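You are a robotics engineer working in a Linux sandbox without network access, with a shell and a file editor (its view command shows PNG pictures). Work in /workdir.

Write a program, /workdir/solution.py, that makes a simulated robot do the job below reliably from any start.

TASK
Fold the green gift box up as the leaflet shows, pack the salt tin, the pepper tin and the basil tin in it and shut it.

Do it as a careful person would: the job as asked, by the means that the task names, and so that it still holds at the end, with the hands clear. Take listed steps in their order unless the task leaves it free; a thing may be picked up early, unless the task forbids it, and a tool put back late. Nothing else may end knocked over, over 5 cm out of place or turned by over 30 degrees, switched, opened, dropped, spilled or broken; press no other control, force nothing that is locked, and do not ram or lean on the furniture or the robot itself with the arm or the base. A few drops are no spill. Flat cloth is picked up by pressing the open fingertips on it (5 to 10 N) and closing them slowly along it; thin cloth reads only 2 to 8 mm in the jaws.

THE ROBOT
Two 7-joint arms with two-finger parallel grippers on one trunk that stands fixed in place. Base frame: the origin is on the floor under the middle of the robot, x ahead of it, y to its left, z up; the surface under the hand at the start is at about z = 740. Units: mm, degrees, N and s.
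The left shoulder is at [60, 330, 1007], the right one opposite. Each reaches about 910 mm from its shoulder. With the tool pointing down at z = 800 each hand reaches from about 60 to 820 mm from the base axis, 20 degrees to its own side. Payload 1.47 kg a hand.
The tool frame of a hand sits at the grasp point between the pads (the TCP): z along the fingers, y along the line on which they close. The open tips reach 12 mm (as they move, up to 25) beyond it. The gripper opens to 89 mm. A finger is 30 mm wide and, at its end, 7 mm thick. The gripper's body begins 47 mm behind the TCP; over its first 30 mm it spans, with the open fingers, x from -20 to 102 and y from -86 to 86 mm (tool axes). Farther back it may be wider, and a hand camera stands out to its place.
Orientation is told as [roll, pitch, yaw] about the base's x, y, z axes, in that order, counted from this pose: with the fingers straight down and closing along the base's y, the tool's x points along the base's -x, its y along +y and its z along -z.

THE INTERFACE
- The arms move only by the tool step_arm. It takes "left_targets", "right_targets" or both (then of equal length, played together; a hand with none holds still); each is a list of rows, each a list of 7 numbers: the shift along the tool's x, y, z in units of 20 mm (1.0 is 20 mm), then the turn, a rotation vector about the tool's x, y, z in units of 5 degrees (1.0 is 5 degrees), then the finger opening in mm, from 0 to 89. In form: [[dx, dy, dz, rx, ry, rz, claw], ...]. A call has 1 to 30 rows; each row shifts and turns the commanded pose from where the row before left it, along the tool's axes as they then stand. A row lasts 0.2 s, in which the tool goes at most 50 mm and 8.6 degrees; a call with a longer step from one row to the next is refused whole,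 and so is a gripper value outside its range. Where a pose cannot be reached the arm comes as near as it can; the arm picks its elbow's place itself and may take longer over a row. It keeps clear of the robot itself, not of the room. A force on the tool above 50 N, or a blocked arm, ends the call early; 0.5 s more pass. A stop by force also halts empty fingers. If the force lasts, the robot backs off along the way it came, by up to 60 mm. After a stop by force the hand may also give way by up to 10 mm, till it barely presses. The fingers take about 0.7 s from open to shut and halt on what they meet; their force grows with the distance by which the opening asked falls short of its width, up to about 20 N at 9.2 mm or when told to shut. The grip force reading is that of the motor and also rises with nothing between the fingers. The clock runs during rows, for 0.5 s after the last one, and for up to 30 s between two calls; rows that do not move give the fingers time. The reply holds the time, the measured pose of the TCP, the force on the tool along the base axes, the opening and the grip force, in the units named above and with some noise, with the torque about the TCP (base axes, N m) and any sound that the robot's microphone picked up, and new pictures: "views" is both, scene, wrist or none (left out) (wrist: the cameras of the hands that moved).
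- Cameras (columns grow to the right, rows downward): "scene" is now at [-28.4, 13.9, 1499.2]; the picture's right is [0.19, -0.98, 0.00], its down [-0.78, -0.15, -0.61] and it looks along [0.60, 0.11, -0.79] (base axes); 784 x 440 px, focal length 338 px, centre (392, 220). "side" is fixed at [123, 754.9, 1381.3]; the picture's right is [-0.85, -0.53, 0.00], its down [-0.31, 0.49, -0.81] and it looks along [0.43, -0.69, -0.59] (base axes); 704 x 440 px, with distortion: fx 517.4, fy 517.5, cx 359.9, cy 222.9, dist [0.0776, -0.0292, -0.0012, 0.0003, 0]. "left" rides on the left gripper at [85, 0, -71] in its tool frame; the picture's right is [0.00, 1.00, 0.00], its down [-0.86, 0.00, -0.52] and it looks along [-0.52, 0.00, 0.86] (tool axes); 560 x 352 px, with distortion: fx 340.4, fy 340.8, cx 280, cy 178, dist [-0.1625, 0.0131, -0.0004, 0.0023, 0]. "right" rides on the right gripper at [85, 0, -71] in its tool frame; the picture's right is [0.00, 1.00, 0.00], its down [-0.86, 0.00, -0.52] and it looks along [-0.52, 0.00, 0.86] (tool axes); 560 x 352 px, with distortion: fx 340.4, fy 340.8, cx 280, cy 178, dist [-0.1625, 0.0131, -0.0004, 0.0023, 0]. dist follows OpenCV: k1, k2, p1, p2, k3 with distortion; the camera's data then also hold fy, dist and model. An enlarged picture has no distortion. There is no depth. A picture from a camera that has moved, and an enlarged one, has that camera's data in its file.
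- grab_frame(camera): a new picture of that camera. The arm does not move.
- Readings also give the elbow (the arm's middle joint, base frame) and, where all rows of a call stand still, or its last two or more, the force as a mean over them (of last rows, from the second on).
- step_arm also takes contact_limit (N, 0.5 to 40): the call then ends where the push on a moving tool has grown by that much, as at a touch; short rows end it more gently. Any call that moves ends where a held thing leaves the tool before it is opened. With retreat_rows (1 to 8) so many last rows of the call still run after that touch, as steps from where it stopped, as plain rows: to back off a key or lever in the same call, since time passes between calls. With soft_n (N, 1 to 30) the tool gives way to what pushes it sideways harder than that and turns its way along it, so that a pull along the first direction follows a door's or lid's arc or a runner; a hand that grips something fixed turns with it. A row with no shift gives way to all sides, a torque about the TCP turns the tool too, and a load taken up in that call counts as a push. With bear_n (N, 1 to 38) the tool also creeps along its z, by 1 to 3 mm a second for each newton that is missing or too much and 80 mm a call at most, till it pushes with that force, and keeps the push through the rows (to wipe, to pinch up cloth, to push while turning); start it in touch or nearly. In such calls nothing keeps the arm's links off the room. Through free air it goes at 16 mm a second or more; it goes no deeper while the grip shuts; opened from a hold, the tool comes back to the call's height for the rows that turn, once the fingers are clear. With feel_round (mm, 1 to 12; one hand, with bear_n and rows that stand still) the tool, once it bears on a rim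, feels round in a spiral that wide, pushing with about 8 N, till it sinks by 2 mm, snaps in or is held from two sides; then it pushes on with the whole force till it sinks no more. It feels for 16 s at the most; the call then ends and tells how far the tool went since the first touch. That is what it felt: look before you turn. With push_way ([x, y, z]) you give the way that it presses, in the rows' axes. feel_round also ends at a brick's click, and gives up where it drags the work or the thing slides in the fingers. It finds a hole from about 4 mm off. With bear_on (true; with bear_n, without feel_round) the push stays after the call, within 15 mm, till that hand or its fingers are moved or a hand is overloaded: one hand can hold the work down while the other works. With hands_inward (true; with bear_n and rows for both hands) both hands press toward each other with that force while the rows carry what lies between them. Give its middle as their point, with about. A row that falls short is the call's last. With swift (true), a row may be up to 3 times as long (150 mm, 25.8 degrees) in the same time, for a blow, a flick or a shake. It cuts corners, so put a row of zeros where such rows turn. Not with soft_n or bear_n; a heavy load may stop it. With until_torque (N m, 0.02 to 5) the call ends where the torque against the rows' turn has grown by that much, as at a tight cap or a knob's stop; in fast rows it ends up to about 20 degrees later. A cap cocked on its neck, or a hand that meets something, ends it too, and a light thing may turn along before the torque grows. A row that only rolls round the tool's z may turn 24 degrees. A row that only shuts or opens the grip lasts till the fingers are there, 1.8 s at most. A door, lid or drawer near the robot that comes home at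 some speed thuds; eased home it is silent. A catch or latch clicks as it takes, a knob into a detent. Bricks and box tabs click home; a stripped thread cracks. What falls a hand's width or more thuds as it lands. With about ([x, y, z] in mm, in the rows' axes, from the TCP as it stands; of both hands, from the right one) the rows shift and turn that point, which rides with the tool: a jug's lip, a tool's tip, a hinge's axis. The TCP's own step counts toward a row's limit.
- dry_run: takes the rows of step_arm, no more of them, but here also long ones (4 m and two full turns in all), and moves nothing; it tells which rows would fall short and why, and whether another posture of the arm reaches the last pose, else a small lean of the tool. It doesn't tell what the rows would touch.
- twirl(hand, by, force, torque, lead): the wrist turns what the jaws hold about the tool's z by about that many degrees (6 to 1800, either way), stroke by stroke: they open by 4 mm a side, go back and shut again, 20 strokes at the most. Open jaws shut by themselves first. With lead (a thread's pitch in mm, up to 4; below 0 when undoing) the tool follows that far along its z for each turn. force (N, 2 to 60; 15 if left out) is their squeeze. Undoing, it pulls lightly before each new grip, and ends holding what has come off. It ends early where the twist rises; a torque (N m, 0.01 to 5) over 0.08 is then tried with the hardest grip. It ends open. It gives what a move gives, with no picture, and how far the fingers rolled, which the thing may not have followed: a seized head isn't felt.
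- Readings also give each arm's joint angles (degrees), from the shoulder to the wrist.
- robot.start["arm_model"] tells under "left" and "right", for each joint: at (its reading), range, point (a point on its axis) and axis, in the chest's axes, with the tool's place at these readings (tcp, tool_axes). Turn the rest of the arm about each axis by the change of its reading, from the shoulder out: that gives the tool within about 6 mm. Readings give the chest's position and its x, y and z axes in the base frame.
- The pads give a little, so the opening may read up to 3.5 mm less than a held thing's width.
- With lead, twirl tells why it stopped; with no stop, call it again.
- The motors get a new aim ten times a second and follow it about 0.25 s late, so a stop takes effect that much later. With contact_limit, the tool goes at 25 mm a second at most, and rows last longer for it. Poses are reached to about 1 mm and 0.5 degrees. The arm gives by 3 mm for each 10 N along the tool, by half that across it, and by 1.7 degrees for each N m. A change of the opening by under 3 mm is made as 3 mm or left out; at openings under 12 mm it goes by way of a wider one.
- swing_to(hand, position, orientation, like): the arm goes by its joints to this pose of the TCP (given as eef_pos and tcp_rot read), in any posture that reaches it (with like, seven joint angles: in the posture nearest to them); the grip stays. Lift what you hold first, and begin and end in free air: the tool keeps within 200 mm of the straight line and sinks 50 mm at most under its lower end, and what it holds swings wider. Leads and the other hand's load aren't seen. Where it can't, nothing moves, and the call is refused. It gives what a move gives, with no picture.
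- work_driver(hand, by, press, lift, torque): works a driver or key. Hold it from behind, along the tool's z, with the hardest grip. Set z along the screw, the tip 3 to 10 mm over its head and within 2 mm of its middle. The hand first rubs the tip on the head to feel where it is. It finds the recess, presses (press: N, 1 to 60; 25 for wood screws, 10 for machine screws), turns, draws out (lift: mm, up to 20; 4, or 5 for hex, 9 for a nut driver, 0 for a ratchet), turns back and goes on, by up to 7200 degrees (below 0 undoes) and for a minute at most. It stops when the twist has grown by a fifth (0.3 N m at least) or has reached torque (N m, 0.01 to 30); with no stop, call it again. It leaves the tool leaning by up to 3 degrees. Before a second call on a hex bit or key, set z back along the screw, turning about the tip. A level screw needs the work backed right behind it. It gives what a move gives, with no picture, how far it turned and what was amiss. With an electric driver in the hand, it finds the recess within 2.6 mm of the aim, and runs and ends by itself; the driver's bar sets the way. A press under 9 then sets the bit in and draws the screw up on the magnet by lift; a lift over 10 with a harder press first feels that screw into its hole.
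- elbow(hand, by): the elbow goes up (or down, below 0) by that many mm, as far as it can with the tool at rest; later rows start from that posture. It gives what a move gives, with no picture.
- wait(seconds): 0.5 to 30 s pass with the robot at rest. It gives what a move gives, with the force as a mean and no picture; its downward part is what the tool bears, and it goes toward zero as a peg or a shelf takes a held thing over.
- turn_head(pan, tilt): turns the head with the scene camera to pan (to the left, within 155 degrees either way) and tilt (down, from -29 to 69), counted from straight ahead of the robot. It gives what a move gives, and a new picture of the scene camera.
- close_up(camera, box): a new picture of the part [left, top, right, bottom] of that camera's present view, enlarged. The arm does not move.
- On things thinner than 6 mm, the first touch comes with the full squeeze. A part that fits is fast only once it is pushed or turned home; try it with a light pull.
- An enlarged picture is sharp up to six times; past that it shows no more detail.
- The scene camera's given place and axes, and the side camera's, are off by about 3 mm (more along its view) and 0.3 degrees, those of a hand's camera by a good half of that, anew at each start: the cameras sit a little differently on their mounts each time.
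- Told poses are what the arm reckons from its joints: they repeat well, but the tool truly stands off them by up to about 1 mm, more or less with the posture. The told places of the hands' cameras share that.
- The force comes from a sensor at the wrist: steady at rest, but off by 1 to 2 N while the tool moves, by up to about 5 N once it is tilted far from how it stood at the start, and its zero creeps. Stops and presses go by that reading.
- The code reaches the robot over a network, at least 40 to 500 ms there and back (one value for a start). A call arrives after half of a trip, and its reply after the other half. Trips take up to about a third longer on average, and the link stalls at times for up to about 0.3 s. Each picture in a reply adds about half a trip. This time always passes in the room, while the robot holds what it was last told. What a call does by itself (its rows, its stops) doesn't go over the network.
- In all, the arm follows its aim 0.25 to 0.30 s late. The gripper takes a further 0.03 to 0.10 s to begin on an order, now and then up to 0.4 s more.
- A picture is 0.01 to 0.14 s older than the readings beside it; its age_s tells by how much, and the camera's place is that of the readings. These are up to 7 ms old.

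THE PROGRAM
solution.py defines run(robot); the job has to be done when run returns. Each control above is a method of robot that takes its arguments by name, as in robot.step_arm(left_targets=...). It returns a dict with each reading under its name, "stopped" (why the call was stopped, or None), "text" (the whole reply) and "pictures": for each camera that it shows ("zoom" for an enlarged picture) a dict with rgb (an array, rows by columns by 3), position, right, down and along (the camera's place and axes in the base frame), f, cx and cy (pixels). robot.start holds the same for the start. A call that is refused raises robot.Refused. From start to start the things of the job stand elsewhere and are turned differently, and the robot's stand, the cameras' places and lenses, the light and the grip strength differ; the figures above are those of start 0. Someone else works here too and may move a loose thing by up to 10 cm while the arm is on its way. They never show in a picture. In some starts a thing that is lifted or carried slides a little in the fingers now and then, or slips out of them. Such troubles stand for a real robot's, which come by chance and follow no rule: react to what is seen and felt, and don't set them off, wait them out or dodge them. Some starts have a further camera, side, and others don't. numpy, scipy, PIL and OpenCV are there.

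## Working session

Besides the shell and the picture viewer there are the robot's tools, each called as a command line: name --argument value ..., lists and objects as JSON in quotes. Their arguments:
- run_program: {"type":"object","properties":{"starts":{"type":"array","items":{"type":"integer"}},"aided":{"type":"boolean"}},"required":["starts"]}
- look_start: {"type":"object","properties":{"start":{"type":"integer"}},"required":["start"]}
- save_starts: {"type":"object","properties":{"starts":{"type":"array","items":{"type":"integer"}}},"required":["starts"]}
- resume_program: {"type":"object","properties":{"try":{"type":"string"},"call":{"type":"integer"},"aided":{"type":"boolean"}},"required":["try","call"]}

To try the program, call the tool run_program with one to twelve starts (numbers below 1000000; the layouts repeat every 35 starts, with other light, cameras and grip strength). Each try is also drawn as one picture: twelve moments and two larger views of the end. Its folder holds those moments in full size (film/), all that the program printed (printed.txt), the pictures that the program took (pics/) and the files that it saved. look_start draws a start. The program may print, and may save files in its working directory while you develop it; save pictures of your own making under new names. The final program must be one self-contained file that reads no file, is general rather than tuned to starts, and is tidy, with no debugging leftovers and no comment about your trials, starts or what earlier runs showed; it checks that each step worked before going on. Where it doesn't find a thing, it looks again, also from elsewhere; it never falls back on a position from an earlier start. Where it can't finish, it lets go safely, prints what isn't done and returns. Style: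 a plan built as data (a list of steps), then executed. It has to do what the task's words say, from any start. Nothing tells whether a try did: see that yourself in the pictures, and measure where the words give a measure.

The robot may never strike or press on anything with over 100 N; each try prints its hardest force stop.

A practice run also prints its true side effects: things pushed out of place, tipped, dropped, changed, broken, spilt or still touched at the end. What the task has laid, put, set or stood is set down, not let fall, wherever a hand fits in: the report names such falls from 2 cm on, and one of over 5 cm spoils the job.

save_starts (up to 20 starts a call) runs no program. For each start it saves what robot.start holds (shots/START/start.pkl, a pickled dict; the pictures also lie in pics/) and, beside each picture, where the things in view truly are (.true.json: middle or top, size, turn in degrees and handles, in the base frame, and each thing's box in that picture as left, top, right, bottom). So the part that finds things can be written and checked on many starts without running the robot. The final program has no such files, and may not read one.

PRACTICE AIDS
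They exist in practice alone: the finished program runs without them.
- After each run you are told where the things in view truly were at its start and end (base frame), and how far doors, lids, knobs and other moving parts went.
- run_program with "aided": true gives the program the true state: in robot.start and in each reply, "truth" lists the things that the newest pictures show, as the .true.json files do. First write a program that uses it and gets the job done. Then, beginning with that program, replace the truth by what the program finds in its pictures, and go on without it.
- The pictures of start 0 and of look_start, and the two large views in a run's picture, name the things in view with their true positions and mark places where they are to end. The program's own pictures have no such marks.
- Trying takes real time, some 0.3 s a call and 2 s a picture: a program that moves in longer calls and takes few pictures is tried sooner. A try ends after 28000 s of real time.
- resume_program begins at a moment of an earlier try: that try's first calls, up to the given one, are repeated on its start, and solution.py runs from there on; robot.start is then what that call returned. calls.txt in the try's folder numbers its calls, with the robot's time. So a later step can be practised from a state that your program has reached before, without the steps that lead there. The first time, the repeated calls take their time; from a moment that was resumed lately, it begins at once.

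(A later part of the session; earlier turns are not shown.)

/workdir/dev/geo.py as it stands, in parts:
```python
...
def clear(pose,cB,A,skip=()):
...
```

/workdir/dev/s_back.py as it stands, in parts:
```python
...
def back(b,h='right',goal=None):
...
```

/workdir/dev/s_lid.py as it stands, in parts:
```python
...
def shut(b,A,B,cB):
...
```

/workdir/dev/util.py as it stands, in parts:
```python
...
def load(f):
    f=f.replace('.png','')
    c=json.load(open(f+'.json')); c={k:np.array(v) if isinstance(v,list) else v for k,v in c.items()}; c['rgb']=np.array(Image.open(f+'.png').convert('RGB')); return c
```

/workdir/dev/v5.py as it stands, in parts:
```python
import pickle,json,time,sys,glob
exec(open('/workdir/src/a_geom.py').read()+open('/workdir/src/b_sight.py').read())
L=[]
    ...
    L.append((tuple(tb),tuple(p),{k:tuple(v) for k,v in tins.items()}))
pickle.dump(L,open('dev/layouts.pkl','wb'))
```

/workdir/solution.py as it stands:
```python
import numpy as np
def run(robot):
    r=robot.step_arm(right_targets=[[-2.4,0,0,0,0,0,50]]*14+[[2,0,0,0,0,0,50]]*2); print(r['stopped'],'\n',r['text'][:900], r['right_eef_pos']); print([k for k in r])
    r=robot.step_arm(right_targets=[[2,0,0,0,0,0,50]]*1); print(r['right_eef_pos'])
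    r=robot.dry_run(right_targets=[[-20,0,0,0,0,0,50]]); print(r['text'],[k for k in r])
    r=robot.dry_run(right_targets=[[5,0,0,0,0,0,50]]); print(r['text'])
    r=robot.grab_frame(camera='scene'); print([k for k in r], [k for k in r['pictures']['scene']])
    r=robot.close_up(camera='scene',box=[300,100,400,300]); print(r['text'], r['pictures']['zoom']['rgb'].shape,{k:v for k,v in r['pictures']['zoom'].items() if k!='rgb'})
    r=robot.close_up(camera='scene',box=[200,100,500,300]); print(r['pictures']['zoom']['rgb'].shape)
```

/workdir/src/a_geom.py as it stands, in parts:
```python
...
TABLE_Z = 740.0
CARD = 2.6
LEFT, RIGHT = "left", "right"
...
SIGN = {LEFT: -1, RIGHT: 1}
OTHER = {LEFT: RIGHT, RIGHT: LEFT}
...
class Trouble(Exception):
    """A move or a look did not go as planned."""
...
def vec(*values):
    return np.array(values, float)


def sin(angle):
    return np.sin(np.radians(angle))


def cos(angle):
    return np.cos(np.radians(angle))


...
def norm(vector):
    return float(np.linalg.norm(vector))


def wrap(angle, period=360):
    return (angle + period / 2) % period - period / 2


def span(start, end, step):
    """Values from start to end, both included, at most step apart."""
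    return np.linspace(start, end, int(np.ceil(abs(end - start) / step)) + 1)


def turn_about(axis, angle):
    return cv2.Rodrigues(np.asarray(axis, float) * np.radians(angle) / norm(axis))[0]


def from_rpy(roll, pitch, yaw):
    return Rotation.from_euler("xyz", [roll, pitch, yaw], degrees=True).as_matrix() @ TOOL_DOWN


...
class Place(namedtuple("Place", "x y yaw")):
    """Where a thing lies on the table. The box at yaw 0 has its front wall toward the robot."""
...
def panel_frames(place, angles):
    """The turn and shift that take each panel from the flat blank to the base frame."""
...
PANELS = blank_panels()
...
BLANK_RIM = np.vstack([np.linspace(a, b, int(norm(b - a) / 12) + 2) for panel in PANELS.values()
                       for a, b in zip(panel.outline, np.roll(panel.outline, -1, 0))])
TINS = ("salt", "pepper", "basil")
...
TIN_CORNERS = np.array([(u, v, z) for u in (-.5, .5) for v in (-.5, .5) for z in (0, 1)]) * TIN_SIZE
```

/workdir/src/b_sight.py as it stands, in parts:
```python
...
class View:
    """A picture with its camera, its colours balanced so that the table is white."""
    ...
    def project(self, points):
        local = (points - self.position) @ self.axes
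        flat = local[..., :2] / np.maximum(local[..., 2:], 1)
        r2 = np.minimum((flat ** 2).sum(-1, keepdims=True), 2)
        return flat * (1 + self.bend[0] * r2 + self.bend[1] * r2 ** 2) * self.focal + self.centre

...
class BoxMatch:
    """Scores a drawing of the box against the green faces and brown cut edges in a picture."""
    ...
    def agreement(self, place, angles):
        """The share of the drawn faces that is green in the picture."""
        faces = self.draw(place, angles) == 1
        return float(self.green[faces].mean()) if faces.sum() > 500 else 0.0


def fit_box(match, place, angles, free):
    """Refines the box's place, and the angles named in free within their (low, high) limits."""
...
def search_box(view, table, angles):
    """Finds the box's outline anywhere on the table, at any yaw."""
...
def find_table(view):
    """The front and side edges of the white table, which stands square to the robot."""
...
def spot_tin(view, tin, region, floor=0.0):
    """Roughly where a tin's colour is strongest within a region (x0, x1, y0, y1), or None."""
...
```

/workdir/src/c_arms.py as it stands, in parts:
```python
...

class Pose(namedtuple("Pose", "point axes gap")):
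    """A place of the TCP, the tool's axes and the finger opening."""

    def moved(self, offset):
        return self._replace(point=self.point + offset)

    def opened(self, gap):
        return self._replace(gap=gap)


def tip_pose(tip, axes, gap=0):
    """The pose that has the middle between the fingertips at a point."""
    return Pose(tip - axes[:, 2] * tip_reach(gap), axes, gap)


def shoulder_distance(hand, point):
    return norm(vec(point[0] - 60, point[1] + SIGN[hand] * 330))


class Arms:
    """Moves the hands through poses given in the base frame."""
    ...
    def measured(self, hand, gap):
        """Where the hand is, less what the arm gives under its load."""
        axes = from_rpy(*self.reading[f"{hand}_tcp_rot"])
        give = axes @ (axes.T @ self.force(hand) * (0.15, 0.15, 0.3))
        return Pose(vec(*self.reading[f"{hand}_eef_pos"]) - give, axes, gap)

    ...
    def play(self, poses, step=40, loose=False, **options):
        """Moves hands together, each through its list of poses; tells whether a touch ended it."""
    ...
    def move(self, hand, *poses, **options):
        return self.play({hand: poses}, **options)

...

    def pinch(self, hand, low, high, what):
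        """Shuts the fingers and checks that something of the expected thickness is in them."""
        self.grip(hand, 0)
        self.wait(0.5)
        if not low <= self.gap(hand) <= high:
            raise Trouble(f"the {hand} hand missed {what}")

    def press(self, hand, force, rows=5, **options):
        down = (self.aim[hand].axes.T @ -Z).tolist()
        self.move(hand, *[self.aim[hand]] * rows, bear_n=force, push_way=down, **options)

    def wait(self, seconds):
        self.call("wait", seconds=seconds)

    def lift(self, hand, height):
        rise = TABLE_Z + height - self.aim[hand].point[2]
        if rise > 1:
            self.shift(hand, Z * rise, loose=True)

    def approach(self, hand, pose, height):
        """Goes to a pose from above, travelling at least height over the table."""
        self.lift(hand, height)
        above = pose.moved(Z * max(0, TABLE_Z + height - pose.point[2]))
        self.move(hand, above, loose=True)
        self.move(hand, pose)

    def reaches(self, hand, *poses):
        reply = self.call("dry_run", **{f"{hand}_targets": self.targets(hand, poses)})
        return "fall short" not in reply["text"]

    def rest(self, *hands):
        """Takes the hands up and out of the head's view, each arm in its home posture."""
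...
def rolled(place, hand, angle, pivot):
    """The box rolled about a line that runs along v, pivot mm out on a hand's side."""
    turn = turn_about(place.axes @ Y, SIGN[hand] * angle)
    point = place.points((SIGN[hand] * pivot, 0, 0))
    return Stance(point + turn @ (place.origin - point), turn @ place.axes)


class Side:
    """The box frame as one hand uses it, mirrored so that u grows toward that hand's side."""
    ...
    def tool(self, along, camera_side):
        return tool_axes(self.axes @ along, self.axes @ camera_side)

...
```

```bash
cd /workdir && python3 - <<'EOF'
import re
p='src/c_arms.py'; s=open(p).read()
s=s.replace('''    def opened(self, gap):
        return self._replace(gap=gap)
''','''    def backed(self, distance):
        return self.moved(-self.axes[:, 2] * distance)

    def opened(self, gap):
        return self._replace(gap=gap)
''')
s=s.replace('''def shoulder_distance(hand, point):
    return norm(vec(point[0] - 60, point[1] + SIGN[hand] * 330))
''','''def from_shoulder(hand, point):
    return vec(point[0] - 60, point[1] + SIGN[hand] * 330, 0)


def table_pose(hand, point, axes, gap):
    """Fingers with their lowest corner at a point's height, leant in where it is far to reach."""
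    outward = from_shoulder(hand, point)
    axes = turn_about(np.cross(outward, Z), np.clip((norm(outward) - 680) / 6, 0, 14)) @ axes
    return tip_pose(point + Z * (abs(axes[2, :2]) @ (16, gap / 2 + 6.5)), axes, gap)
''')
s=s.replace('''    def pinch(self, hand, low, high, what):
        """Shuts the fingers and checks that something of the expected thickness is in them."""
        self.grip(hand, 0)
        self.wait(0.5)
        if not low <= self.gap(hand) <= high:
            raise Trouble(f"the {hand} hand missed {what}")
''','''    def check_hold(self, hand, thickness):
        if not thickness[0] <= self.gap(hand) <= thickness[1]:
            raise Trouble(f"the {hand} hand has no proper hold")

    def slide_on(self, hand, pose, thickness=ONE_CARD):
        """Slides the open fingers over something as far as a pose, and shuts them on it."""
        if self.move(hand, pose.opened(self.aim[hand].gap), step=20, contact_limit=6):
            raise Trouble(f"the {hand} hand met something on its way")
        self.grip(hand, pose.gap)
        self.wait(0.5)
        self.check_hold(hand, thickness)

    def take(self, hand, pose, gap, run_in, height, thickness=ONE_CARD):
        self.approach(hand, pose.backed(run_in).opened(gap), height)
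        self.slide_on(hand, pose, thickness)

    def release(self, hand, gap, run_out):
        self.grip(hand, gap)
        self.move(hand, self.aim[hand].backed(run_out), loose=True)

    def hold_down(self, hand, pose, force, height):
        self.approach(hand, pose.moved(Z * 15), height)
        if not self.move(hand, pose.moved(-Z * 8), contact_limit=3):
            raise Trouble(f"the {hand} hand found nothing to hold down")
        self.press(hand, force, rows=2, bear_on=True)

    def bend(self, hand, pose_at, start, top, end, dwell=8):
        """Takes a flap along its arc to top, lets the crease set, and follows it as it springs back."""
        self.move(hand, *map(pose_at, span(start, top, 8)), step=12)
        self.wait(dwell)
        self.move(hand, *map(pose_at, span(top, end, 10)), step=15)
''')
s=s.replace('''class Pose(namedtuple''','''ONE_CARD, DOUBLE_WALL, ONE_TIN = (1.2, 6), (6, 14), (35, 45)


class Pose(namedtuple''',1)
open(p,'w').write(s)
EOF
cat > src/d_job.py <<'EOF'


# ---------------------------------------------------------------- what is known of the job

WORK = Place(490, 0, 0)


def angle_limits(name):
    return (-45, 100) if name == "lid" else (-10, 115)


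class Job:
    """The arms, and the state of the table, the box and the tins as last seen."""

    def __init__(self, robot):
        self.arms = Arms(robot)
        self.head = None
        self.head_error = np.zeros(3), np.eye(3)
        self.calibrated = False
        self.table = self.place = None
        self.angles = dict.fromkeys(PANELS, 0.0)
        self.loose = set()
        self.overbend = {}
        self.latched = set()
        self.tins = {}
        self.packed = []

    def side(self, hand):
        return Side(hand, self.place)

    def head_view(self, points):
        """An enlarged picture from the head that takes in the points."""
        pixels = self.head.project(np.asarray(points, float))
        low, high = np.maximum(pixels.min(0), 0), np.minimum(pixels.max(0), self.head.size)
        reply = self.arms.call("close_up", camera="scene", box=[int(edge) for edge in (*low, *high)])
        return View(reply["pictures"]["zoom"], *self.head_error)

    def hand_view(self, hand):
        self.arms.wait(0.5)
        return View(self.arms.call("grab_frame", camera=hand)["pictures"][hand])

    def table_view(self):
        front, left, right = self.table or (280, 520, -520)
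        return self.head_view([(x, y, TABLE_Z) for x in (front - 70, front + 560) for y in (left + 30, right - 30)])

    def box_corners(self):
        frames = panel_frames(self.place, self.angles)
        return np.vstack([PANELS[name].outline @ turn.T + shift for name, (turn, shift) in frames.items()])

    def box_view(self):
        corners = self.box_corners()
        return self.head_view(np.vstack([corners + (50, 50, 40), corners - (50, 50, 0)]))

    def look(self, moved=()):
        """Measures the box's place and the creases just moved; other loose ones may have crept."""
        self.loose |= set(moved)
        free = {name: angle_limits(name) if name in moved else (angle - 12, angle + 12)
                for name, angle in self.angles.items() if name in self.loose}
        for _ in range(3):
            match = BoxMatch(self.box_view())
            place, angles = fit_box(match, self.place, self.angles, free)
            if match.agreement(place, angles) > 0.85 and norm(place.origin - self.place.origin) < 40:
                self.place, self.angles = place, angles
                return
            self.place = search_box(self.table_view(), self.table, self.angles)
        raise Trouble("the box is not seen as expected")

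    def find_tins(self, tins):
        """Finds tins on the table; those that are hidden are sought with the hands' cameras."""
        region = (self.table.front - 10, self.table.front + 520, self.table.right - 10, self.table.left + 10)
        view = self.table_view()
        for tin in tins:
            place = spot_tin(view, tin, region)
            if place:
                around = place.points(TIN_CORNERS * (4, 2.3, 1))
                place = fit_tin(self.head_view(around), tin, place)
            self.tins[tin] = place or self.seek_tin(tin, region)

    def seek_tin(self, tin, region):
        for hand, x, y in ((hand, x, y) for x in (330, 560) for hand in HANDS for y in (60, 300)):
            self.arms.move(hand, Pose(vec(x, -SIGN[hand] * y, TABLE_Z + 290), from_rpy(0, 0, -SIGN[hand] * 10), 89))
            view = self.hand_view(hand)
            self.arms.rest(hand)
            place = spot_tin(view, tin, region)
            place = place and fit_tin(view, tin, place)
            if place:
                return place
        raise Trouble(f"the {tin} tin is nowhere on the table")

    def top_angle(self, name, first, goal):
        """How far to bend a crease: a set angle at first, then more by what it fell short."""
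        if name in self.overbend and self.angles[name] > 0.7 * goal:
            first = self.overbend[name] + (goal - self.angles[name]) / 0.6
        self.overbend[name] = min(first, 168)
        return self.overbend[name]


def survey(job):
    arms = job.arms
    arms.rest(*HANDS)
    job.head = View(arms.call("turn_head", pan=0, tilt=54)["pictures"]["scene"])
    job.table = None
    view = job.table_view()
    job.table = find_table(view)
    job.place = search_box(view, job.table, job.angles)
    job.look()
    job.find_tins(TINS)


def calibrate(job):
    """Takes the head camera's mounting error out.

    Each hand's camera sees the flat blank from two opposite sides, which cancels its own
    error; the head camera is then shifted and turned till it agrees with their mean.
    """
    arms, seen = job.arms, []
    for hand in HANDS:
        for yaws in ((0,), (90, 180)):
            for yaw in yaws:
                axes = from_rpy(0, 0, -SIGN[hand] * yaw)
                arms.move(hand, Pose(job.place.points((0, 25, 225)) + axes[:, 0] * 70, axes, 0), loose=True)
            seen.append(fit_box(BoxMatch(job.hand_view(hand)), job.place, job.angles, {})[0])
        arms.rest(hand)
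    job.look()
    true = Place(*np.mean(seen, 0))
    if np.ptp(seen, axis=0).max() > 16 or norm(true.origin - job.place.origin) > 22:
        raise Trouble("the cameras disagree about the blank")
    turn = turn_about(Z, true.yaw - job.place.yaw)
    shift = true.origin + turn @ (job.head.position - job.place.origin) - job.head.position
    job.head_error, job.place, job.calibrated = (shift, turn), true, True
    job.table = find_table(job.table_view())
EOF
cat > src/e_table.py <<'EOF'


# ---------------------------------------------------------------- moving tins

TIN_OPENING = 60


def nearer_hand(place):
    return LEFT if place.y > 0 else RIGHT


def tin_grip(hand, place, pitch=0):
    """The grip across a tin on the table, the hand pitched toward its camera's side."""
    yaw = wrap(place.yaw + SIGN[hand] * 60, 180) - SIGN[hand] * 60
    return table_pose(hand, place.points(Z * 2.5), from_rpy(0, -pitch, yaw), 40).opened(28)


def pick_tin(job, hand, tin, pitch=0):
    """Finds a tin anew with the hand's camera from close above it, and lifts it."""
    arms = job.arms
    for _ in range(3):
        expected = job.tins[tin]
        arms.approach(hand, tin_grip(hand, expected, pitch).backed(100).opened(TIN_OPENING), 200)
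        view = job.hand_view(hand)
        place = spot_tin(view, tin, (expected.x - 130, expected.x + 130, expected.y - 130, expected.y + 130))
        job.tins[tin] = place = place and fit_tin(view, tin, place)
        if not place:
            raise Trouble(f"the {tin} tin is not where it was")
        if norm(place.origin - expected.origin) < 20:
            break
    arms.take(hand, tin_grip(hand, place, pitch), TIN_OPENING, 30, 0, ONE_TIN)
    arms.shift(hand, Z * 35, step=15)
    arms.check_hold(hand, ONE_TIN)


def set_down(arms, hand, pose, gap):
    """Lowers a held tin till it touches, and lets go of it."""
    arms.move(hand, pose.moved(Z * 20).opened(arms.aim[hand].gap), step=20)
    arms.check_hold(hand, ONE_TIN)
    arms.shift(hand, -Z * 25, contact_limit=2)
    arms.grip(hand, gap)
    arms.shift(hand, Z * 25, step=12)


def park_tin(job, tin, busy):
    """Moves a tin to the nearest spot in easy reach that is clear of the busy points."""
    front, left, right = job.table
    start = job.tins[tin]
    hand = nearer_hand(start)
    others = [job.tins[other][:2] for other in TINS if other != tin and other not in job.packed]
    spots = [vec(x, y) for x in span(front + 55, front + 400, 15) for y in span(right + 45, left - 45, 15)]
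    spots = [spot for spot in spots if spot[1] * SIGN[hand] < 0 and 300 < norm(from_shoulder(hand, spot)) < 670
             and distance(spot, busy) > 62 and distance(spot, others) > 100]
    if not spots:
        raise Trouble(f"there is no room for the {tin} tin")
    goal = Place(*min(spots, key=lambda spot: norm(spot - start[:2])), 0)
    pick_tin(job, hand, tin)
    job.arms.move(hand, tin_grip(hand, goal).moved(Z * 35), step=25)
    set_down(job.arms, hand, tin_grip(hand, goal), TIN_OPENING)
    job.tins[tin] = goal
    job.arms.lift(hand, 120)


# ---------------------------------------------------------------- moving the flat blank

NOTCH = vec(134.5, 55, 0)


def fold_place(table):
    """Where the blank lies square, with its lid well short of the leaflet."""
    return Place(min(WORK.x, table.front + 150), WORK.y, 0)


def edge_place(table):
    """Where the front wall juts out over the table's edge, so that a finger gets under it."""
    return Place(table.front + 81, WORK.y, 0)


def turning_place(table, yaw):
    rim = Place(0, 0, yaw).points(BLANK_RIM)
    return Place(table.front + min(200, 440 - rim[:, 0].max()),
                 (table.left + table.right) / 4 - 60 * sin(yaw), yaw)


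def cage_poses(start, place, diagonal, slack):
    """Shut fingers in the two notches of one diagonal, between the blank's ears and side walls."""
    poses = {}
    for hand in HANDS:
        toward = vec(1, diagonal, 0)
        toward *= -SIGN[hand] * np.sign(start.axes[1] @ (toward * NOTCH))
        axes = from_rpy(0, 0, -SIGN[hand] * 20)
        half_width = abs(place.axes.T @ axes[:, :2]) @ (16, 6.3)
        poses[hand] = table_pose(hand, place.points(toward * (NOTCH + half_width + slack)), axes, 0)
    return poses


def next_leg(table, start, goal):
    """The diagonal to cage the blank by, and the places to which that hold takes it."""
    legs = []
    for diagonal in (1, -1):
        slant = wrap(start.yaw + 24 * diagonal, 180)
        turn = np.clip(slant + wrap(-start.yaw), -70, 70) - slant
        left_over = abs(wrap(start.yaw + turn))
        way = [turning_place(table, yaw) for yaw in wrap(start.yaw) + span(0, turn, 10) if abs(yaw) > 25]
        way = np.array([start._replace(yaw=wrap(start.yaw)), *way, *([goal] if left_over < 1 else [])])
        places = [Place(*(a + (b - a) * t)) for a, b in zip(way, way[1:])
                  for t in np.linspace(0, 1, int(max(norm(b[:2] - a[:2]) / 12, abs(b[2] - a[2]) / 4)) + 2)[1:]]
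        cost = left_over + 5 * max(0, abs(slant) - 70) + abs(slant) / 100
        for hand, pose in cage_poses(start, start, diagonal, 14).items():
            cost += 2 * max(0, table.front - pose.point[0]) + max(0, norm(from_shoulder(hand, pose.point)) - 720)
        legs.append((cost, diagonal, places))
    return min(legs)[1:]


def busy_points(job):
    """Points of the table that the blank will sweep or the hands will need while folding."""
    points = [vec(x, y) for x in span(job.table.front, WORK.x + 50, 30) for y in span(-245, 245, 30)]
    points += list(fold_place(job.table).points(BLANK_RIM)[:, :2])
    place = job.place
    for _ in range(3):
        diagonal, places = next_leg(job.table, place, fold_place(job.table))
        for step in places[::2]:
            points += list(step.points(BLANK_RIM)[:, :2])
            points += [pose.point[:2] for pose in cage_poses(place, step, diagonal, 14).values()]
        place = places[-1]
    return points


def tins_in_the_way(job):
    busy = busy_points(job)
    return [tin for tin in TINS if distance(job.tins[tin][:2], busy) < 45]


def make_room(job):
    busy = busy_points(job)
    for tin in tins_in_the_way(job):
        park_tin(job, tin, busy)


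def room_made(job):
    job.look()
    job.find_tins(TINS)
    return not tins_in_the_way(job)


def shift_blank(job, goal_on):
    """Cages the blank between two fingertips and slides it a leg of the way to its goal."""
    arms, start = job.arms, job.place
    diagonal, places = next_leg(job.table, start, goal_on(job.table))
    landing = cage_poses(start, start, diagonal, 8 if job.calibrated else 14)
    arms.play({hand: [pose.moved(Z * 90), pose.moved(Z * 30)] for hand, pose in landing.items()}, loose=True)
    height = {}
    for hand, pose in landing.items():
        touched = arms.move(hand, pose.moved(-Z * 4), contact_limit=2)
        height[hand] = arms.aim[hand].point[2] - pose.point[2] + 0.8 if touched else 0.8
        if height[hand] > 8:
            raise Trouble(f"the {hand} hand met something beside the blank")
    cages = [cage_poses(start, place, diagonal, 2) for place in (start, *places)]
    arms.play({hand: [cage[hand].moved(Z * height[hand]) for cage in cages] for hand in HANDS}, loose=True)
    arms.play({hand: [arms.aim[hand].moved(Z * 80)] for hand in HANDS})
    job.place = places[-1]


def blank_placed(job, goal_on, tolerance):
    job.look()
    return norm(job.place.origin - goal_on(job.table).origin) < tolerance and abs(wrap(job.place.yaw)) < 4
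EOF
cat > src/f_fold.py <<'EOF'


# ---------------------------------------------------------------- front wall, back wall and ears

def fold_front(job):
    """Gets a fingertip under the jutting front wall and bends it over while the floor is held."""
    arms, holder, side = job.arms, job.side(LEFT), job.side(RIGHT)

    def pose_at(angle):
        along, inward = vec(0, -cos(angle), sin(angle)), vec(0, sin(angle), cos(angle))
        if angle < 56:
            edge = vec(35, -54, CARD / 2) + along * 62.5 - inward * CARD / 2
            return side.pose(edge + 22 * vec(0, sin(35), -cos(35)), side.lean(90, 12, -35),
                             facing=(0, cos(35), sin(35)))
        tip = vec(35, -54, CARD / 2) + along * np.interp(angle, (55, 90), (40, 50)) - inward * CARD / 2
        return side.pose(tip, side.lean(90, 12, np.interp(angle, (55, 110), (-35, -17))), facing=Y)

    start = max(0, job.angles["front"] - 20) if job.angles["front"] > 45 else 0
    arms.hold_down(LEFT, holder.pose((15, 25, CARD), holder.lean(90, 20, 25), facing=-Z), 22, 120)
    arms.approach(RIGHT, pose_at(start).moved(side.way(0, -22, -4)), 120)
    arms.move(RIGHT, pose_at(start).moved(-Z * 4), step=10)
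    arms.bend(RIGHT, pose_at, start, job.top_angle("front", 150, 88), 60)
    arms.rest(RIGHT)
    arms.shift(LEFT, Z * 25, step=6)


def front_grip(side, wall=90, out=30):
    """The grip on the front wall, from above and leant out to the hand's side."""
    up = vec(0, -cos(wall), sin(wall))
    return side.pose(vec(38, -54, CARD / 2) + up * 33, side.tool(-up * cos(out) - X * sin(out), -X))


def hold_front(job, hand, goal=WORK, out=30):
    """Takes the front wall, sets it upright and slides the box by it to a place."""
    arms = job.arms
    arms.take(hand, front_grip(job.side(hand), job.angles["front"], out), 40, 55, 140)
    job.place = goal
    arms.move(hand, front_grip(job.side(hand), 90, out).moved(Z), front_grip(job.side(hand), 90, out), step=15)
    arms.check_hold(hand, ONE_CARD)


def centre_box(job):
    """Brings the box back to its place if it has been moved."""
    if norm(job.place.origin - WORK.origin) > 25 or abs(wrap(job.place.yaw)) > 8:
        hand = nearer_hand(job.place)
        hold_front(job, hand, out=0)
        job.arms.release(hand, 30, 70)
        job.arms.rest(hand)
        job.look()


def lid_hinge(wall, pull=0):
    """Where the lid's crease is, as (v, z), with the back wall at an angle."""
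    return vec(54 + 63 * cos(wall) - pull, CARD / 2 + 63 * sin(wall))


def wing_grip(side, hinge, slope):
    """The grip on a flat lid wing from the side, the lid rising at slope from its crease."""
    along = vec(0, cos(slope), sin(slope))
    return side.pose(vec(88, *hinge) + along * 55, side.tool(-X, along))


def upright_grip(side, wall, lid):
    return wing_grip(side, lid_hinge(wall), wall + lid)


def hold_wing(job, hand):
    job.arms.take(hand, upright_grip(job.side(hand), job.angles["back"], job.angles["lid"]), 85, 87, 230)


def lift_back(job):
    """Rolls the box so that a wing comes off the table, takes it, and draws the back wall up."""
    arms, wall, lid = job.arms, job.angles["back"], job.angles["lid"]
    hold_front(job, LEFT, fold_place(job.table), out=0)

    def side(hand, roll):
        return Side(hand, rolled(job.place, LEFT, roll, 135))

    grip = upright_grip(side(RIGHT, 28), wall, lid)
    arms.approach(RIGHT, grip.backed(87).opened(60), 200)
    arms.move(LEFT, *[front_grip(side(LEFT, roll), out=0) for roll in span(4, 28, 4)])
    arms.check_hold(LEFT, ONE_CARD)
    arms.slide_on(RIGHT, grip)
    way = [(28 - 22 * t, vec(-54 + 171 * cos(16.4 * t), CARD / 2 + 171 * sin(16.4 * t)), 28 * t)
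           for t in np.linspace(0.15, 1, 7)]
    way += [(6, vec(v, 49.6), slope) for v, slope in ((104, 31), (98, 36), (94, 44), (91, 52))]
    way += [(max(0, 18.5 - angle / 4), lid_hinge(angle, 2.5) + (0, 1), angle + 8) for angle in range(56, 105, 6)]
    way = [row for row in way if row[2] >= wall]
    arms.play({LEFT: [front_grip(side(LEFT, roll), out=0) for roll, _, _ in way],
               RIGHT: [wing_grip(side(RIGHT, roll), hinge, slope) for roll, hinge, slope in way]}, step=15)
    arms.check_hold(RIGHT, ONE_CARD)
    arms.release(LEFT, 30, 50)
    arms.shift(LEFT, job.side(LEFT).way(200, -60, 40))


def fold_back(job):
    arms = job.arms
    if job.angles["back"] < 55:
        lift_back(job)
    else:
        hold_wing(job, RIGHT)
    side = job.side(RIGHT)
    arms.bend(RIGHT, lambda wall: upright_grip(side, wall, np.interp(wall, (104, 140), (8, 4))),
              104, job.top_angle("back", 142, 80), 90, dwell=20)
    arms.check_hold(RIGHT, ONE_CARD)
    arms.release(RIGHT, 70, 87)


def fold_ear(job, hand, wall, first_top):
    """Sweeps an ear inward with the shut fingers; the back one is reached from under the wing."""
    arms, side, name = job.arms, job.side(hand), f"{hand} {wall} ear"
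    toward, stand = (1, job.angles["back"]) if wall == "back" else (-1, 90)
    up, inward = vec(0, toward * cos(stand), sin(stand)), vec(0, -toward * sin(stand), cos(stand))

    def pose_at(angle):
        along, facing = X * cos(angle) + inward * sin(angle), inward * cos(angle) - X * sin(angle)
        u, v, _ = vec(85, toward * 54, 0) + up * 20 + along * 36 - facing * CARD / 2
        axes = (side.lean(30, np.interp(angle, (20, 50), (50, 35)), -22) if wall == "back"
                else side.lean(90, 8, np.interp(angle, (0, 90, 130), (-12, 0, 8))))
        return side.pose((u, v, 20), axes, facing=facing)

    start, aside = (-25, side.way(60, 0, 30)) if wall == "back" else (-48, 0)
    arms.approach(hand, pose_at(start).moved(aside), 170)
    arms.bend(hand, pose_at, start, job.top_angle(name, first_top, 88), 70)
    arms.shift(hand, side.way(30, 0, 0))
    arms.shift(hand, side.way(50, 0, 90))


EAR_RANGE = (78, 100)


def fold_ears(job, hand):
    hold_front(job, OTHER[hand])
    for wall, first_top in (("back", 156), ("front", 148)):
        if job.angles[f"{hand} {wall} ear"] < EAR_RANGE[0]:
            fold_ear(job, hand, wall, first_top)
    job.arms.rest(hand)
    job.arms.release(OTHER[hand], 30, 75)


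# ---------------------------------------------------------------- the double side walls

SIDE_HINGE = vec(88.3, 0, CARD / 2)


def side_finger(side, point, facing, lean, gap, back=0):
    """The upper finger's leading edge at a point, the hand leant outward and toward the robot."""
    upper, shaft = vec(-cos(lean), 0, sin(lean)), vec(sin(lean), 0, cos(lean))
    tip = point - upper * (gap / 2 + 6.5 * (upper @ facing > 0)) + shaft * 16 * sin(back) + Y * (4 + 0.6 * back)
    return side.pose(tip, side.lean(0, lean) @ turn_about(Y, -back), gap)


def lifting(side, angle):
    """Shut fingers under the far end of the whole side, which stands at an angle."""
    along, inward = vec(cos(angle), 0, sin(angle)), vec(-sin(angle), 0, cos(angle))
    end = SIDE_HINGE + along * 131 - inward * CARD / 2
    tip = end - 27 * (vec(sin(45), 0, cos(45)) if angle < 45 else along)
    return side_finger(side, tip, inward, np.interp(angle, (45, 80), (45, 60)), 0)


def curling(side, angle):
    """One finger keeps the outer wall upright while the other turns the inner wall in by angle."""
    top = np.interp(angle, (0, 80), (0, 66))
    along, inward = vec(-sin(angle), 0, cos(angle)), vec(-cos(angle), 0, -sin(angle))
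    tip = (SIDE_HINGE + Z * 63 + vec(-sin(top), 0, cos(top)) * 6.9
           + along * np.interp(angle, (90, 170), (36, 46)) - inward * CARD / 2)
    lean = min(60, 90 - angle / 2)
    gap = (89.6 - tip[0]) / cos(lean) if angle >= 60 else 70
    return side_finger(side, tip, inward, lean, gap, np.interp(angle, (100, 160), (0, 30)))


def straddling(side, u):
    """Wide open fingers about a creased side that has sprung back, the lower one at u."""
    return side_finger(side, vec(u - 62.2, 0, 100), -Z, 45, 88)


def wall_grip(side, gap=0, height=22):
    return side.pose((85, 22, height), side.lean(0, 0, -30), gap)


def hold_wall(job, hand):
    job.arms.take(hand, wall_grip(job.side(hand)), 30, 75, 200, DOUBLE_WALL)


def raise_side(job, hand, held_at):
    """Stands a side up. To get under a flat one, the other hand, holding at held_at, tilts the box."""
    arms, side, holder = job.arms, job.side(hand), OTHER[hand]
    if job.angles[f"{hand} outer"] > 35:
        arms.approach(hand, straddling(side, 140).moved(side.way(40, 0, 40)), 200)
        arms.move(hand, straddling(side, 140), straddling(side, 90), curling(side, 100), step=15)
        return
    start = min(max(15, job.angles[f"{hand} outer"] - 10), 20)
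    arms.approach(hand, lifting(side, start).moved(side.way(25, 0, 8)), 140)
    arms.move(holder, *[held_at(Side(holder, rolled(job.place, holder, roll, 89))) for roll in (3, 6, 9, 11)])
    arms.move(hand, lifting(side, start), step=15)
    arms.move(holder, *[held_at(Side(holder, rolled(job.place, holder, roll, 89))) for roll in (8, 4, 0)])
    arms.move(hand, *[lifting(side, angle) for angle in span(20, 90, 5)])
    arms.move(hand, *[curling(side, angle) for angle in (0, 0, *span(0, 100, 10))], step=10)


def curl(job, hand, start, end):
    job.arms.move(hand, *[curling(job.side(hand), angle) for angle in span(start, end, 8)], step=10)


def leave_sprung(job, hand):
    side = job.side(hand)
    job.arms.move(hand, straddling(side, 90), straddling(side, 140), step=20)
    job.arms.shift(hand, side.way(50, 0, 60))


def crease_side(job, hand):
    """Creases a side's three folds, so that it stays up and can be taken again from above."""
    hold_front(job, OTHER[hand])
    raise_side(job, hand, front_grip)
    curl(job, hand, 100, 168)
    job.arms.wait(3)
    curl(job, hand, 168, 100)
    leave_sprung(job, hand)
    job.angles.update({f"{hand} outer": 50, f"{hand} top": 50, f"{hand} inner": 45})
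    job.arms.rest(hand)
    job.arms.release(OTHER[hand], 30, 75)


def press_home(job, hand):
    """Curls the inner wall in and presses the double wall down till both its tabs have clicked."""
    arms, side = job.arms, job.side(hand)
    for _ in range(3):
        wanted = arms.clicks + 2
        curl(job, hand, 100, 172)
        arms.move(hand, *[wall_grip(side, 9.5, 25)] * 3, step=4)
        for force in (14, 20, 25, 30, 35):
            arms.press(hand, force)
            if arms.clicks >= wanted:
                break
        arms.grip(hand, 14)
        arms.press(hand, 27, rows=6)
        arms.move(hand, wall_grip(side, 14), step=4)
        if arms.clicks >= wanted:
            break
        curl(job, hand, 172, 100)
    else:
        leave_sprung(job, hand)
        raise Trouble(f"the {hand} wall's tabs did not click")
    arms.release(hand, 26, 100)
    home = ["front", "back"] + [name for name in PANELS if name.startswith(hand) and "wing" not in name]
    job.angles.update(dict.fromkeys(home, 90))
    job.loose -= set(home)
    job.latched.add(hand)


def latch_first_side(job, hand):
    """The other hand holds a wing, and sets the back wall upright before the side closes over its ear."""
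    arms, holder = job.arms, OTHER[hand]
    centre_box(job)
    hold_wing(job, holder)
    arms.move(holder, upright_grip(job.side(holder), 79, 6), step=8)
    raise_side(job, hand, lambda side: upright_grip(side, 79, 6))
    curl(job, hand, 100, 165)
    curl(job, hand, 165, 100)
    arms.move(holder, upright_grip(job.side(holder), 91, 2), step=5)
    arms.check_hold(holder, ONE_CARD)
    press_home(job, hand)
    arms.rest(hand)
    arms.release(holder, 70, 87)


def latch_second_side(job, hand):
    centre_box(job)
    hold_wall(job, OTHER[hand])
    raise_side(job, hand, wall_grip)
    press_home(job, hand)
    job.arms.rest(hand)
    job.arms.release(OTHER[hand], 26, 100)


def bend_lid_back(job, hand):
    """Bends the lid back, out of the way of the hands."""
    arms = job.arms
    centre_box(job)
    side = job.side(hand)
    hold_wall(job, OTHER[hand])
    hold_wing(job, hand)
    top = job.top_angle("lid", -40, -16)
    arms.bend(hand, lambda lid: upright_grip(side, 90, lid), job.angles["lid"], top, -16, dwell=3)
    arms.release(hand, 60, 87)
    arms.rest(hand)
    arms.release(OTHER[hand], 26, 100)
EOF
cat > src/g_lid.py <<'EOF'


# ---------------------------------------------------------------- the lid's flaps

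LID_HINGE = vec(0, 52.5, 64)


def lid_axes(angle):
    """Along the lid and its inward normal, at an angle that is 0 upright and 90 shut."""
    return vec(0, -sin(angle), cos(angle)), vec(0, -cos(angle), -sin(angle))


def tuck_grip(side, lid, tuck, out):
    """The grip on the tuck flap from its free edge, the fingertips out mm from its crease."""
    along, flap = lid_axes(lid)[0], lid_axes(lid + tuck)[0]
    return side.pose(LID_HINGE + X * 15 + along * 105 + flap * out, side.tool(-flap, -X))


def fold_wing(job, hand):
    """Sweeps a wing inward with level fingers while the other hand holds the lid by its top."""
    arms, holder, lid = job.arms, OTHER[hand], job.angles["lid"]
    centre_box(job)
    side = job.side(hand)
    along, inward = lid_axes(lid)

    def pose_at(angle):
        flap, facing = X * cos(angle) + inward * sin(angle), inward * cos(angle) - X * sin(angle)
        tip = LID_HINGE + X * 77 + along * 60 + flap * 38 - facing * CARD / 2
        return side.pose(tip, side.tool(-X, along), facing=facing)

    arms.take(holder, tuck_grip(job.side(holder), lid, 0, -11), 50, 86, 290)
    arms.approach(hand, pose_at(-22).moved(side.way(50, 0, 0)), 230)
    arms.bend(hand, pose_at, -22, job.top_angle(f"{hand} wing", 149, 90), 70)
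    arms.shift(hand, side.way(70, 0, 0))
    arms.rest(hand)
    arms.release(holder, 40, 86)


def fold_tuck(job, hand):
    arms, holder = job.arms, OTHER[hand]
    centre_box(job)
    side, other, lid, start = job.side(hand), job.side(holder), job.angles["lid"], job.angles["tuck"]
    top = min(job.top_angle("tuck", 118, 62), 130)

    def pose_at(angle):
        return tuck_grip(side, np.interp(angle, (max(start, 30), top), (lid, -25)), angle, 18)

    arms.hold_down(holder, other.pose((85.5, -10, 65.6), other.lean(20, 35), facing=-Z), 18, 160)
    arms.take(hand, pose_at(start), 50, 57, 290)
    arms.bend(hand, pose_at, start, top, 65, dwell=3)
    arms.release(hand, 40, 57)
    job.angles["tuck"] = 60
    arms.rest(hand)
    arms.shift(holder, Z * 25, step=6)


# ---------------------------------------------------------------- packing

PITCH = 12
TIN_ROW = ((-25, -49), (3, -9), (41, None))


def pack_tin(job, tin):
    """Sets a tin down in the box where the fingers have room, and pushes it along into the row."""
    arms = job.arms
    centre_box(job)
    job.find_tins([name for name in TINS if name not in job.packed])
    hand = nearer_hand(job.tins[tin])
    if not arms.reaches(hand, tin_grip(hand, job.tins[tin], PITCH).backed(100), tin_grip(hand, job.tins[tin], PITCH)):
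        park_tin(job, tin, [vec(x, y) for x in span(WORK.x - 100, WORK.x + 150, 30) for y in span(-170, 170, 30)])
    pick_tin(job, hand, tin, PITCH)
    side, (spot, end) = job.side(hand), TIN_ROW[len(job.packed)]

    def inside(u, gap, height):
        lean = np.sign(u) * np.interp(abs(u), (25, 41), (0, 7))
        return side.pose((SIGN[hand] * u, 2, height), side.lean(0, -SIGN[hand] * lean, -PITCH), gap)

    def entry(pose):
        """The way in from the hand's own side, past the wing, over the wall and down."""
        over = pose.moved(side.way(0, -25, 80))
        return [over.moved(side.way(210 - SIGN[hand] * spot, 0, 0)), over, pose.moved(side.way(0, -3, 45))]

    pose = inside(spot, 40, 9).opened(arms.aim[hand].gap)
    arms.approach(hand, entry(pose)[0], 60)
    arms.check_hold(hand, ONE_TIN)
    arms.move(hand, *entry(pose)[1:], step=25)
    set_down(arms, hand, pose, 46)
    if end is not None:
        arms.move(hand, inside(spot, 46, 45), inside(spot + 36, 0, 45), inside(spot + 36, 0, 45))
        arms.move(hand, inside(spot + 36, 0, 12), contact_limit=4)
        arms.move(hand, inside(end + 26.5, 0, 12), inside(end + 31, 0, 12), step=8)
        pose = arms.aim[hand]
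    arms.move(hand, *entry(pose.opened(arms.aim[hand].gap))[::-1], step=25)


def tin_packed(job, tin):
    job.look()
    x, y, _ = job.place
    spot = spot_tin(job.box_view(), tin, (x - 55, x + 55, y - 85, y + 85), CARD)
    if spot:
        job.packed.append(tin)
    return bool(spot)


# ---------------------------------------------------------------- shutting

def lid_fingers(side, lid, radius, lean=0, gap=89):
    """One finger on the lid's back, radius from its crease, and the other toward the robot."""
    along, inward = lid_axes(lid)
    tip = LID_HINGE - X * 20 + along * radius + inward * 0.5 - vec(0, cos(lean), sin(lean)) * gap / 2
    return side.pose(tip, side.lean(90, 0, -lean), gap)


def lid_pinch(side, lid, tuck):
    """The fingers squeezing the lid and its tuck flap toward each other like a V."""
    (along, inward), (flap, under) = lid_axes(lid), lid_axes(lid + tuck)
    across = along * (105 - 72) + flap * 40 - (under + inward) * 0.5
    return lid_fingers(side, lid, 72, np.degrees(np.arctan2(-across[2], -across[1])), norm(across))


def shut_lid(job, hand):
    """Tips the lid forward, bends the tuck flap in behind the front wall, and presses the lid home.

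    The other hand's fingertip keeps the box from sliding, first in front of it, then behind it.
    """
    arms, helper = job.arms, OTHER[hand]
    centre_box(job)
    side, other = job.side(hand), job.side(helper)
    front_stop = other.pose((58, -55.3, 54), other.lean(65, 62, -45), facing=Y)
    back_stop = other.pose((50, 55.3, 35), other.lean(115, 55, 35), facing=-Y)

    def off(stop, u, v):
        return stop.moved(other.way(u, v, u / 9))

    def tipping(lid):
        return lid_fingers(side, lid, np.interp(lid, (-30, 0, 50), (104, 94, 72)), np.interp(lid, (30, 55), (0, -12)))

    start = min(-30, job.angles["lid"] - 12)
    arms.approach(helper, off(front_stop, 60, -25), 150)
    arms.move(helper, off(front_stop, 0, -25), front_stop, step=12)
    arms.approach(hand, tipping(start), 250)
    arms.move(hand, *map(tipping, span(start, 55, 5)), step=12)
    arms.move(helper, off(front_stop, 0, -25), off(front_stop, 90, -35), off(back_stop, 90, 20), off(back_stop, 0, 20))
    arms.move(helper, back_stop, step=8)
    arms.move(hand, *[lid_fingers(side, 55, 72, -12, gap) for gap in span(89, 66, 3.2)])
    arms.move(hand, *[lid_pinch(side, 55, tuck) for tuck in (*span(61, 116, 7), 116)], step=12)
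    arms.move(hand, *[lid_pinch(side, lid, 116) for lid in (58, 61, 61, 64, 67, 67)], step=12)
    arms.move(hand, *[lid_fingers(side, 67, 72, 36 * (1 - t), 42 + 28 * t) for t in np.linspace(0, 1, 10)])
    arms.move(hand, *[lid_fingers(side, lid, 76, gap=70) for lid in span(68, 91, 2)], step=12)
    arms.wait(3)
    arms.move(hand, *[lid_fingers(side, lid, 76, gap=70) for lid in (88, 84, 78, 70, 60)], step=12)
    job.angles.update({"lid": 90, "tuck": 90})
    arms.move(helper, off(back_stop, 0, 20), off(back_stop, 90, 20))
EOF
cat > src/h_plan.py <<'EOF'


# ---------------------------------------------------------------- the plan

Step = namedtuple("Step", "name action check arguments", defaults=[()])
TRIES = 4


def stands(ranges):
    """A check that looks whether each named crease stands within its (low, high) angles."""
    def check(job, *_):
        job.look(ranges)
        return all(low <= job.angles[name] <= high for name, (low, high) in ranges.items())
    return check


def ears_stand(job, hand):
    return stands({f"{hand} {wall} ear": EAR_RANGE for wall in ("front", "back")})(job)


def side_creased(job, hand):
    job.look([f"{hand} {part}" for part in ("outer", "top", "inner")])
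    return job.angles[f"{hand} outer"] > 35


def side_latched(job, hand):
    if hand in job.latched:
        job.look(["lid"])
    else:
        side_creased(job, hand)
    return hand in job.latched


PLAN = [
    Step("find the blank and the tins", survey, lambda job: len(job.tins) == len(TINS)),
    Step("move tins out of the way", make_room, room_made),
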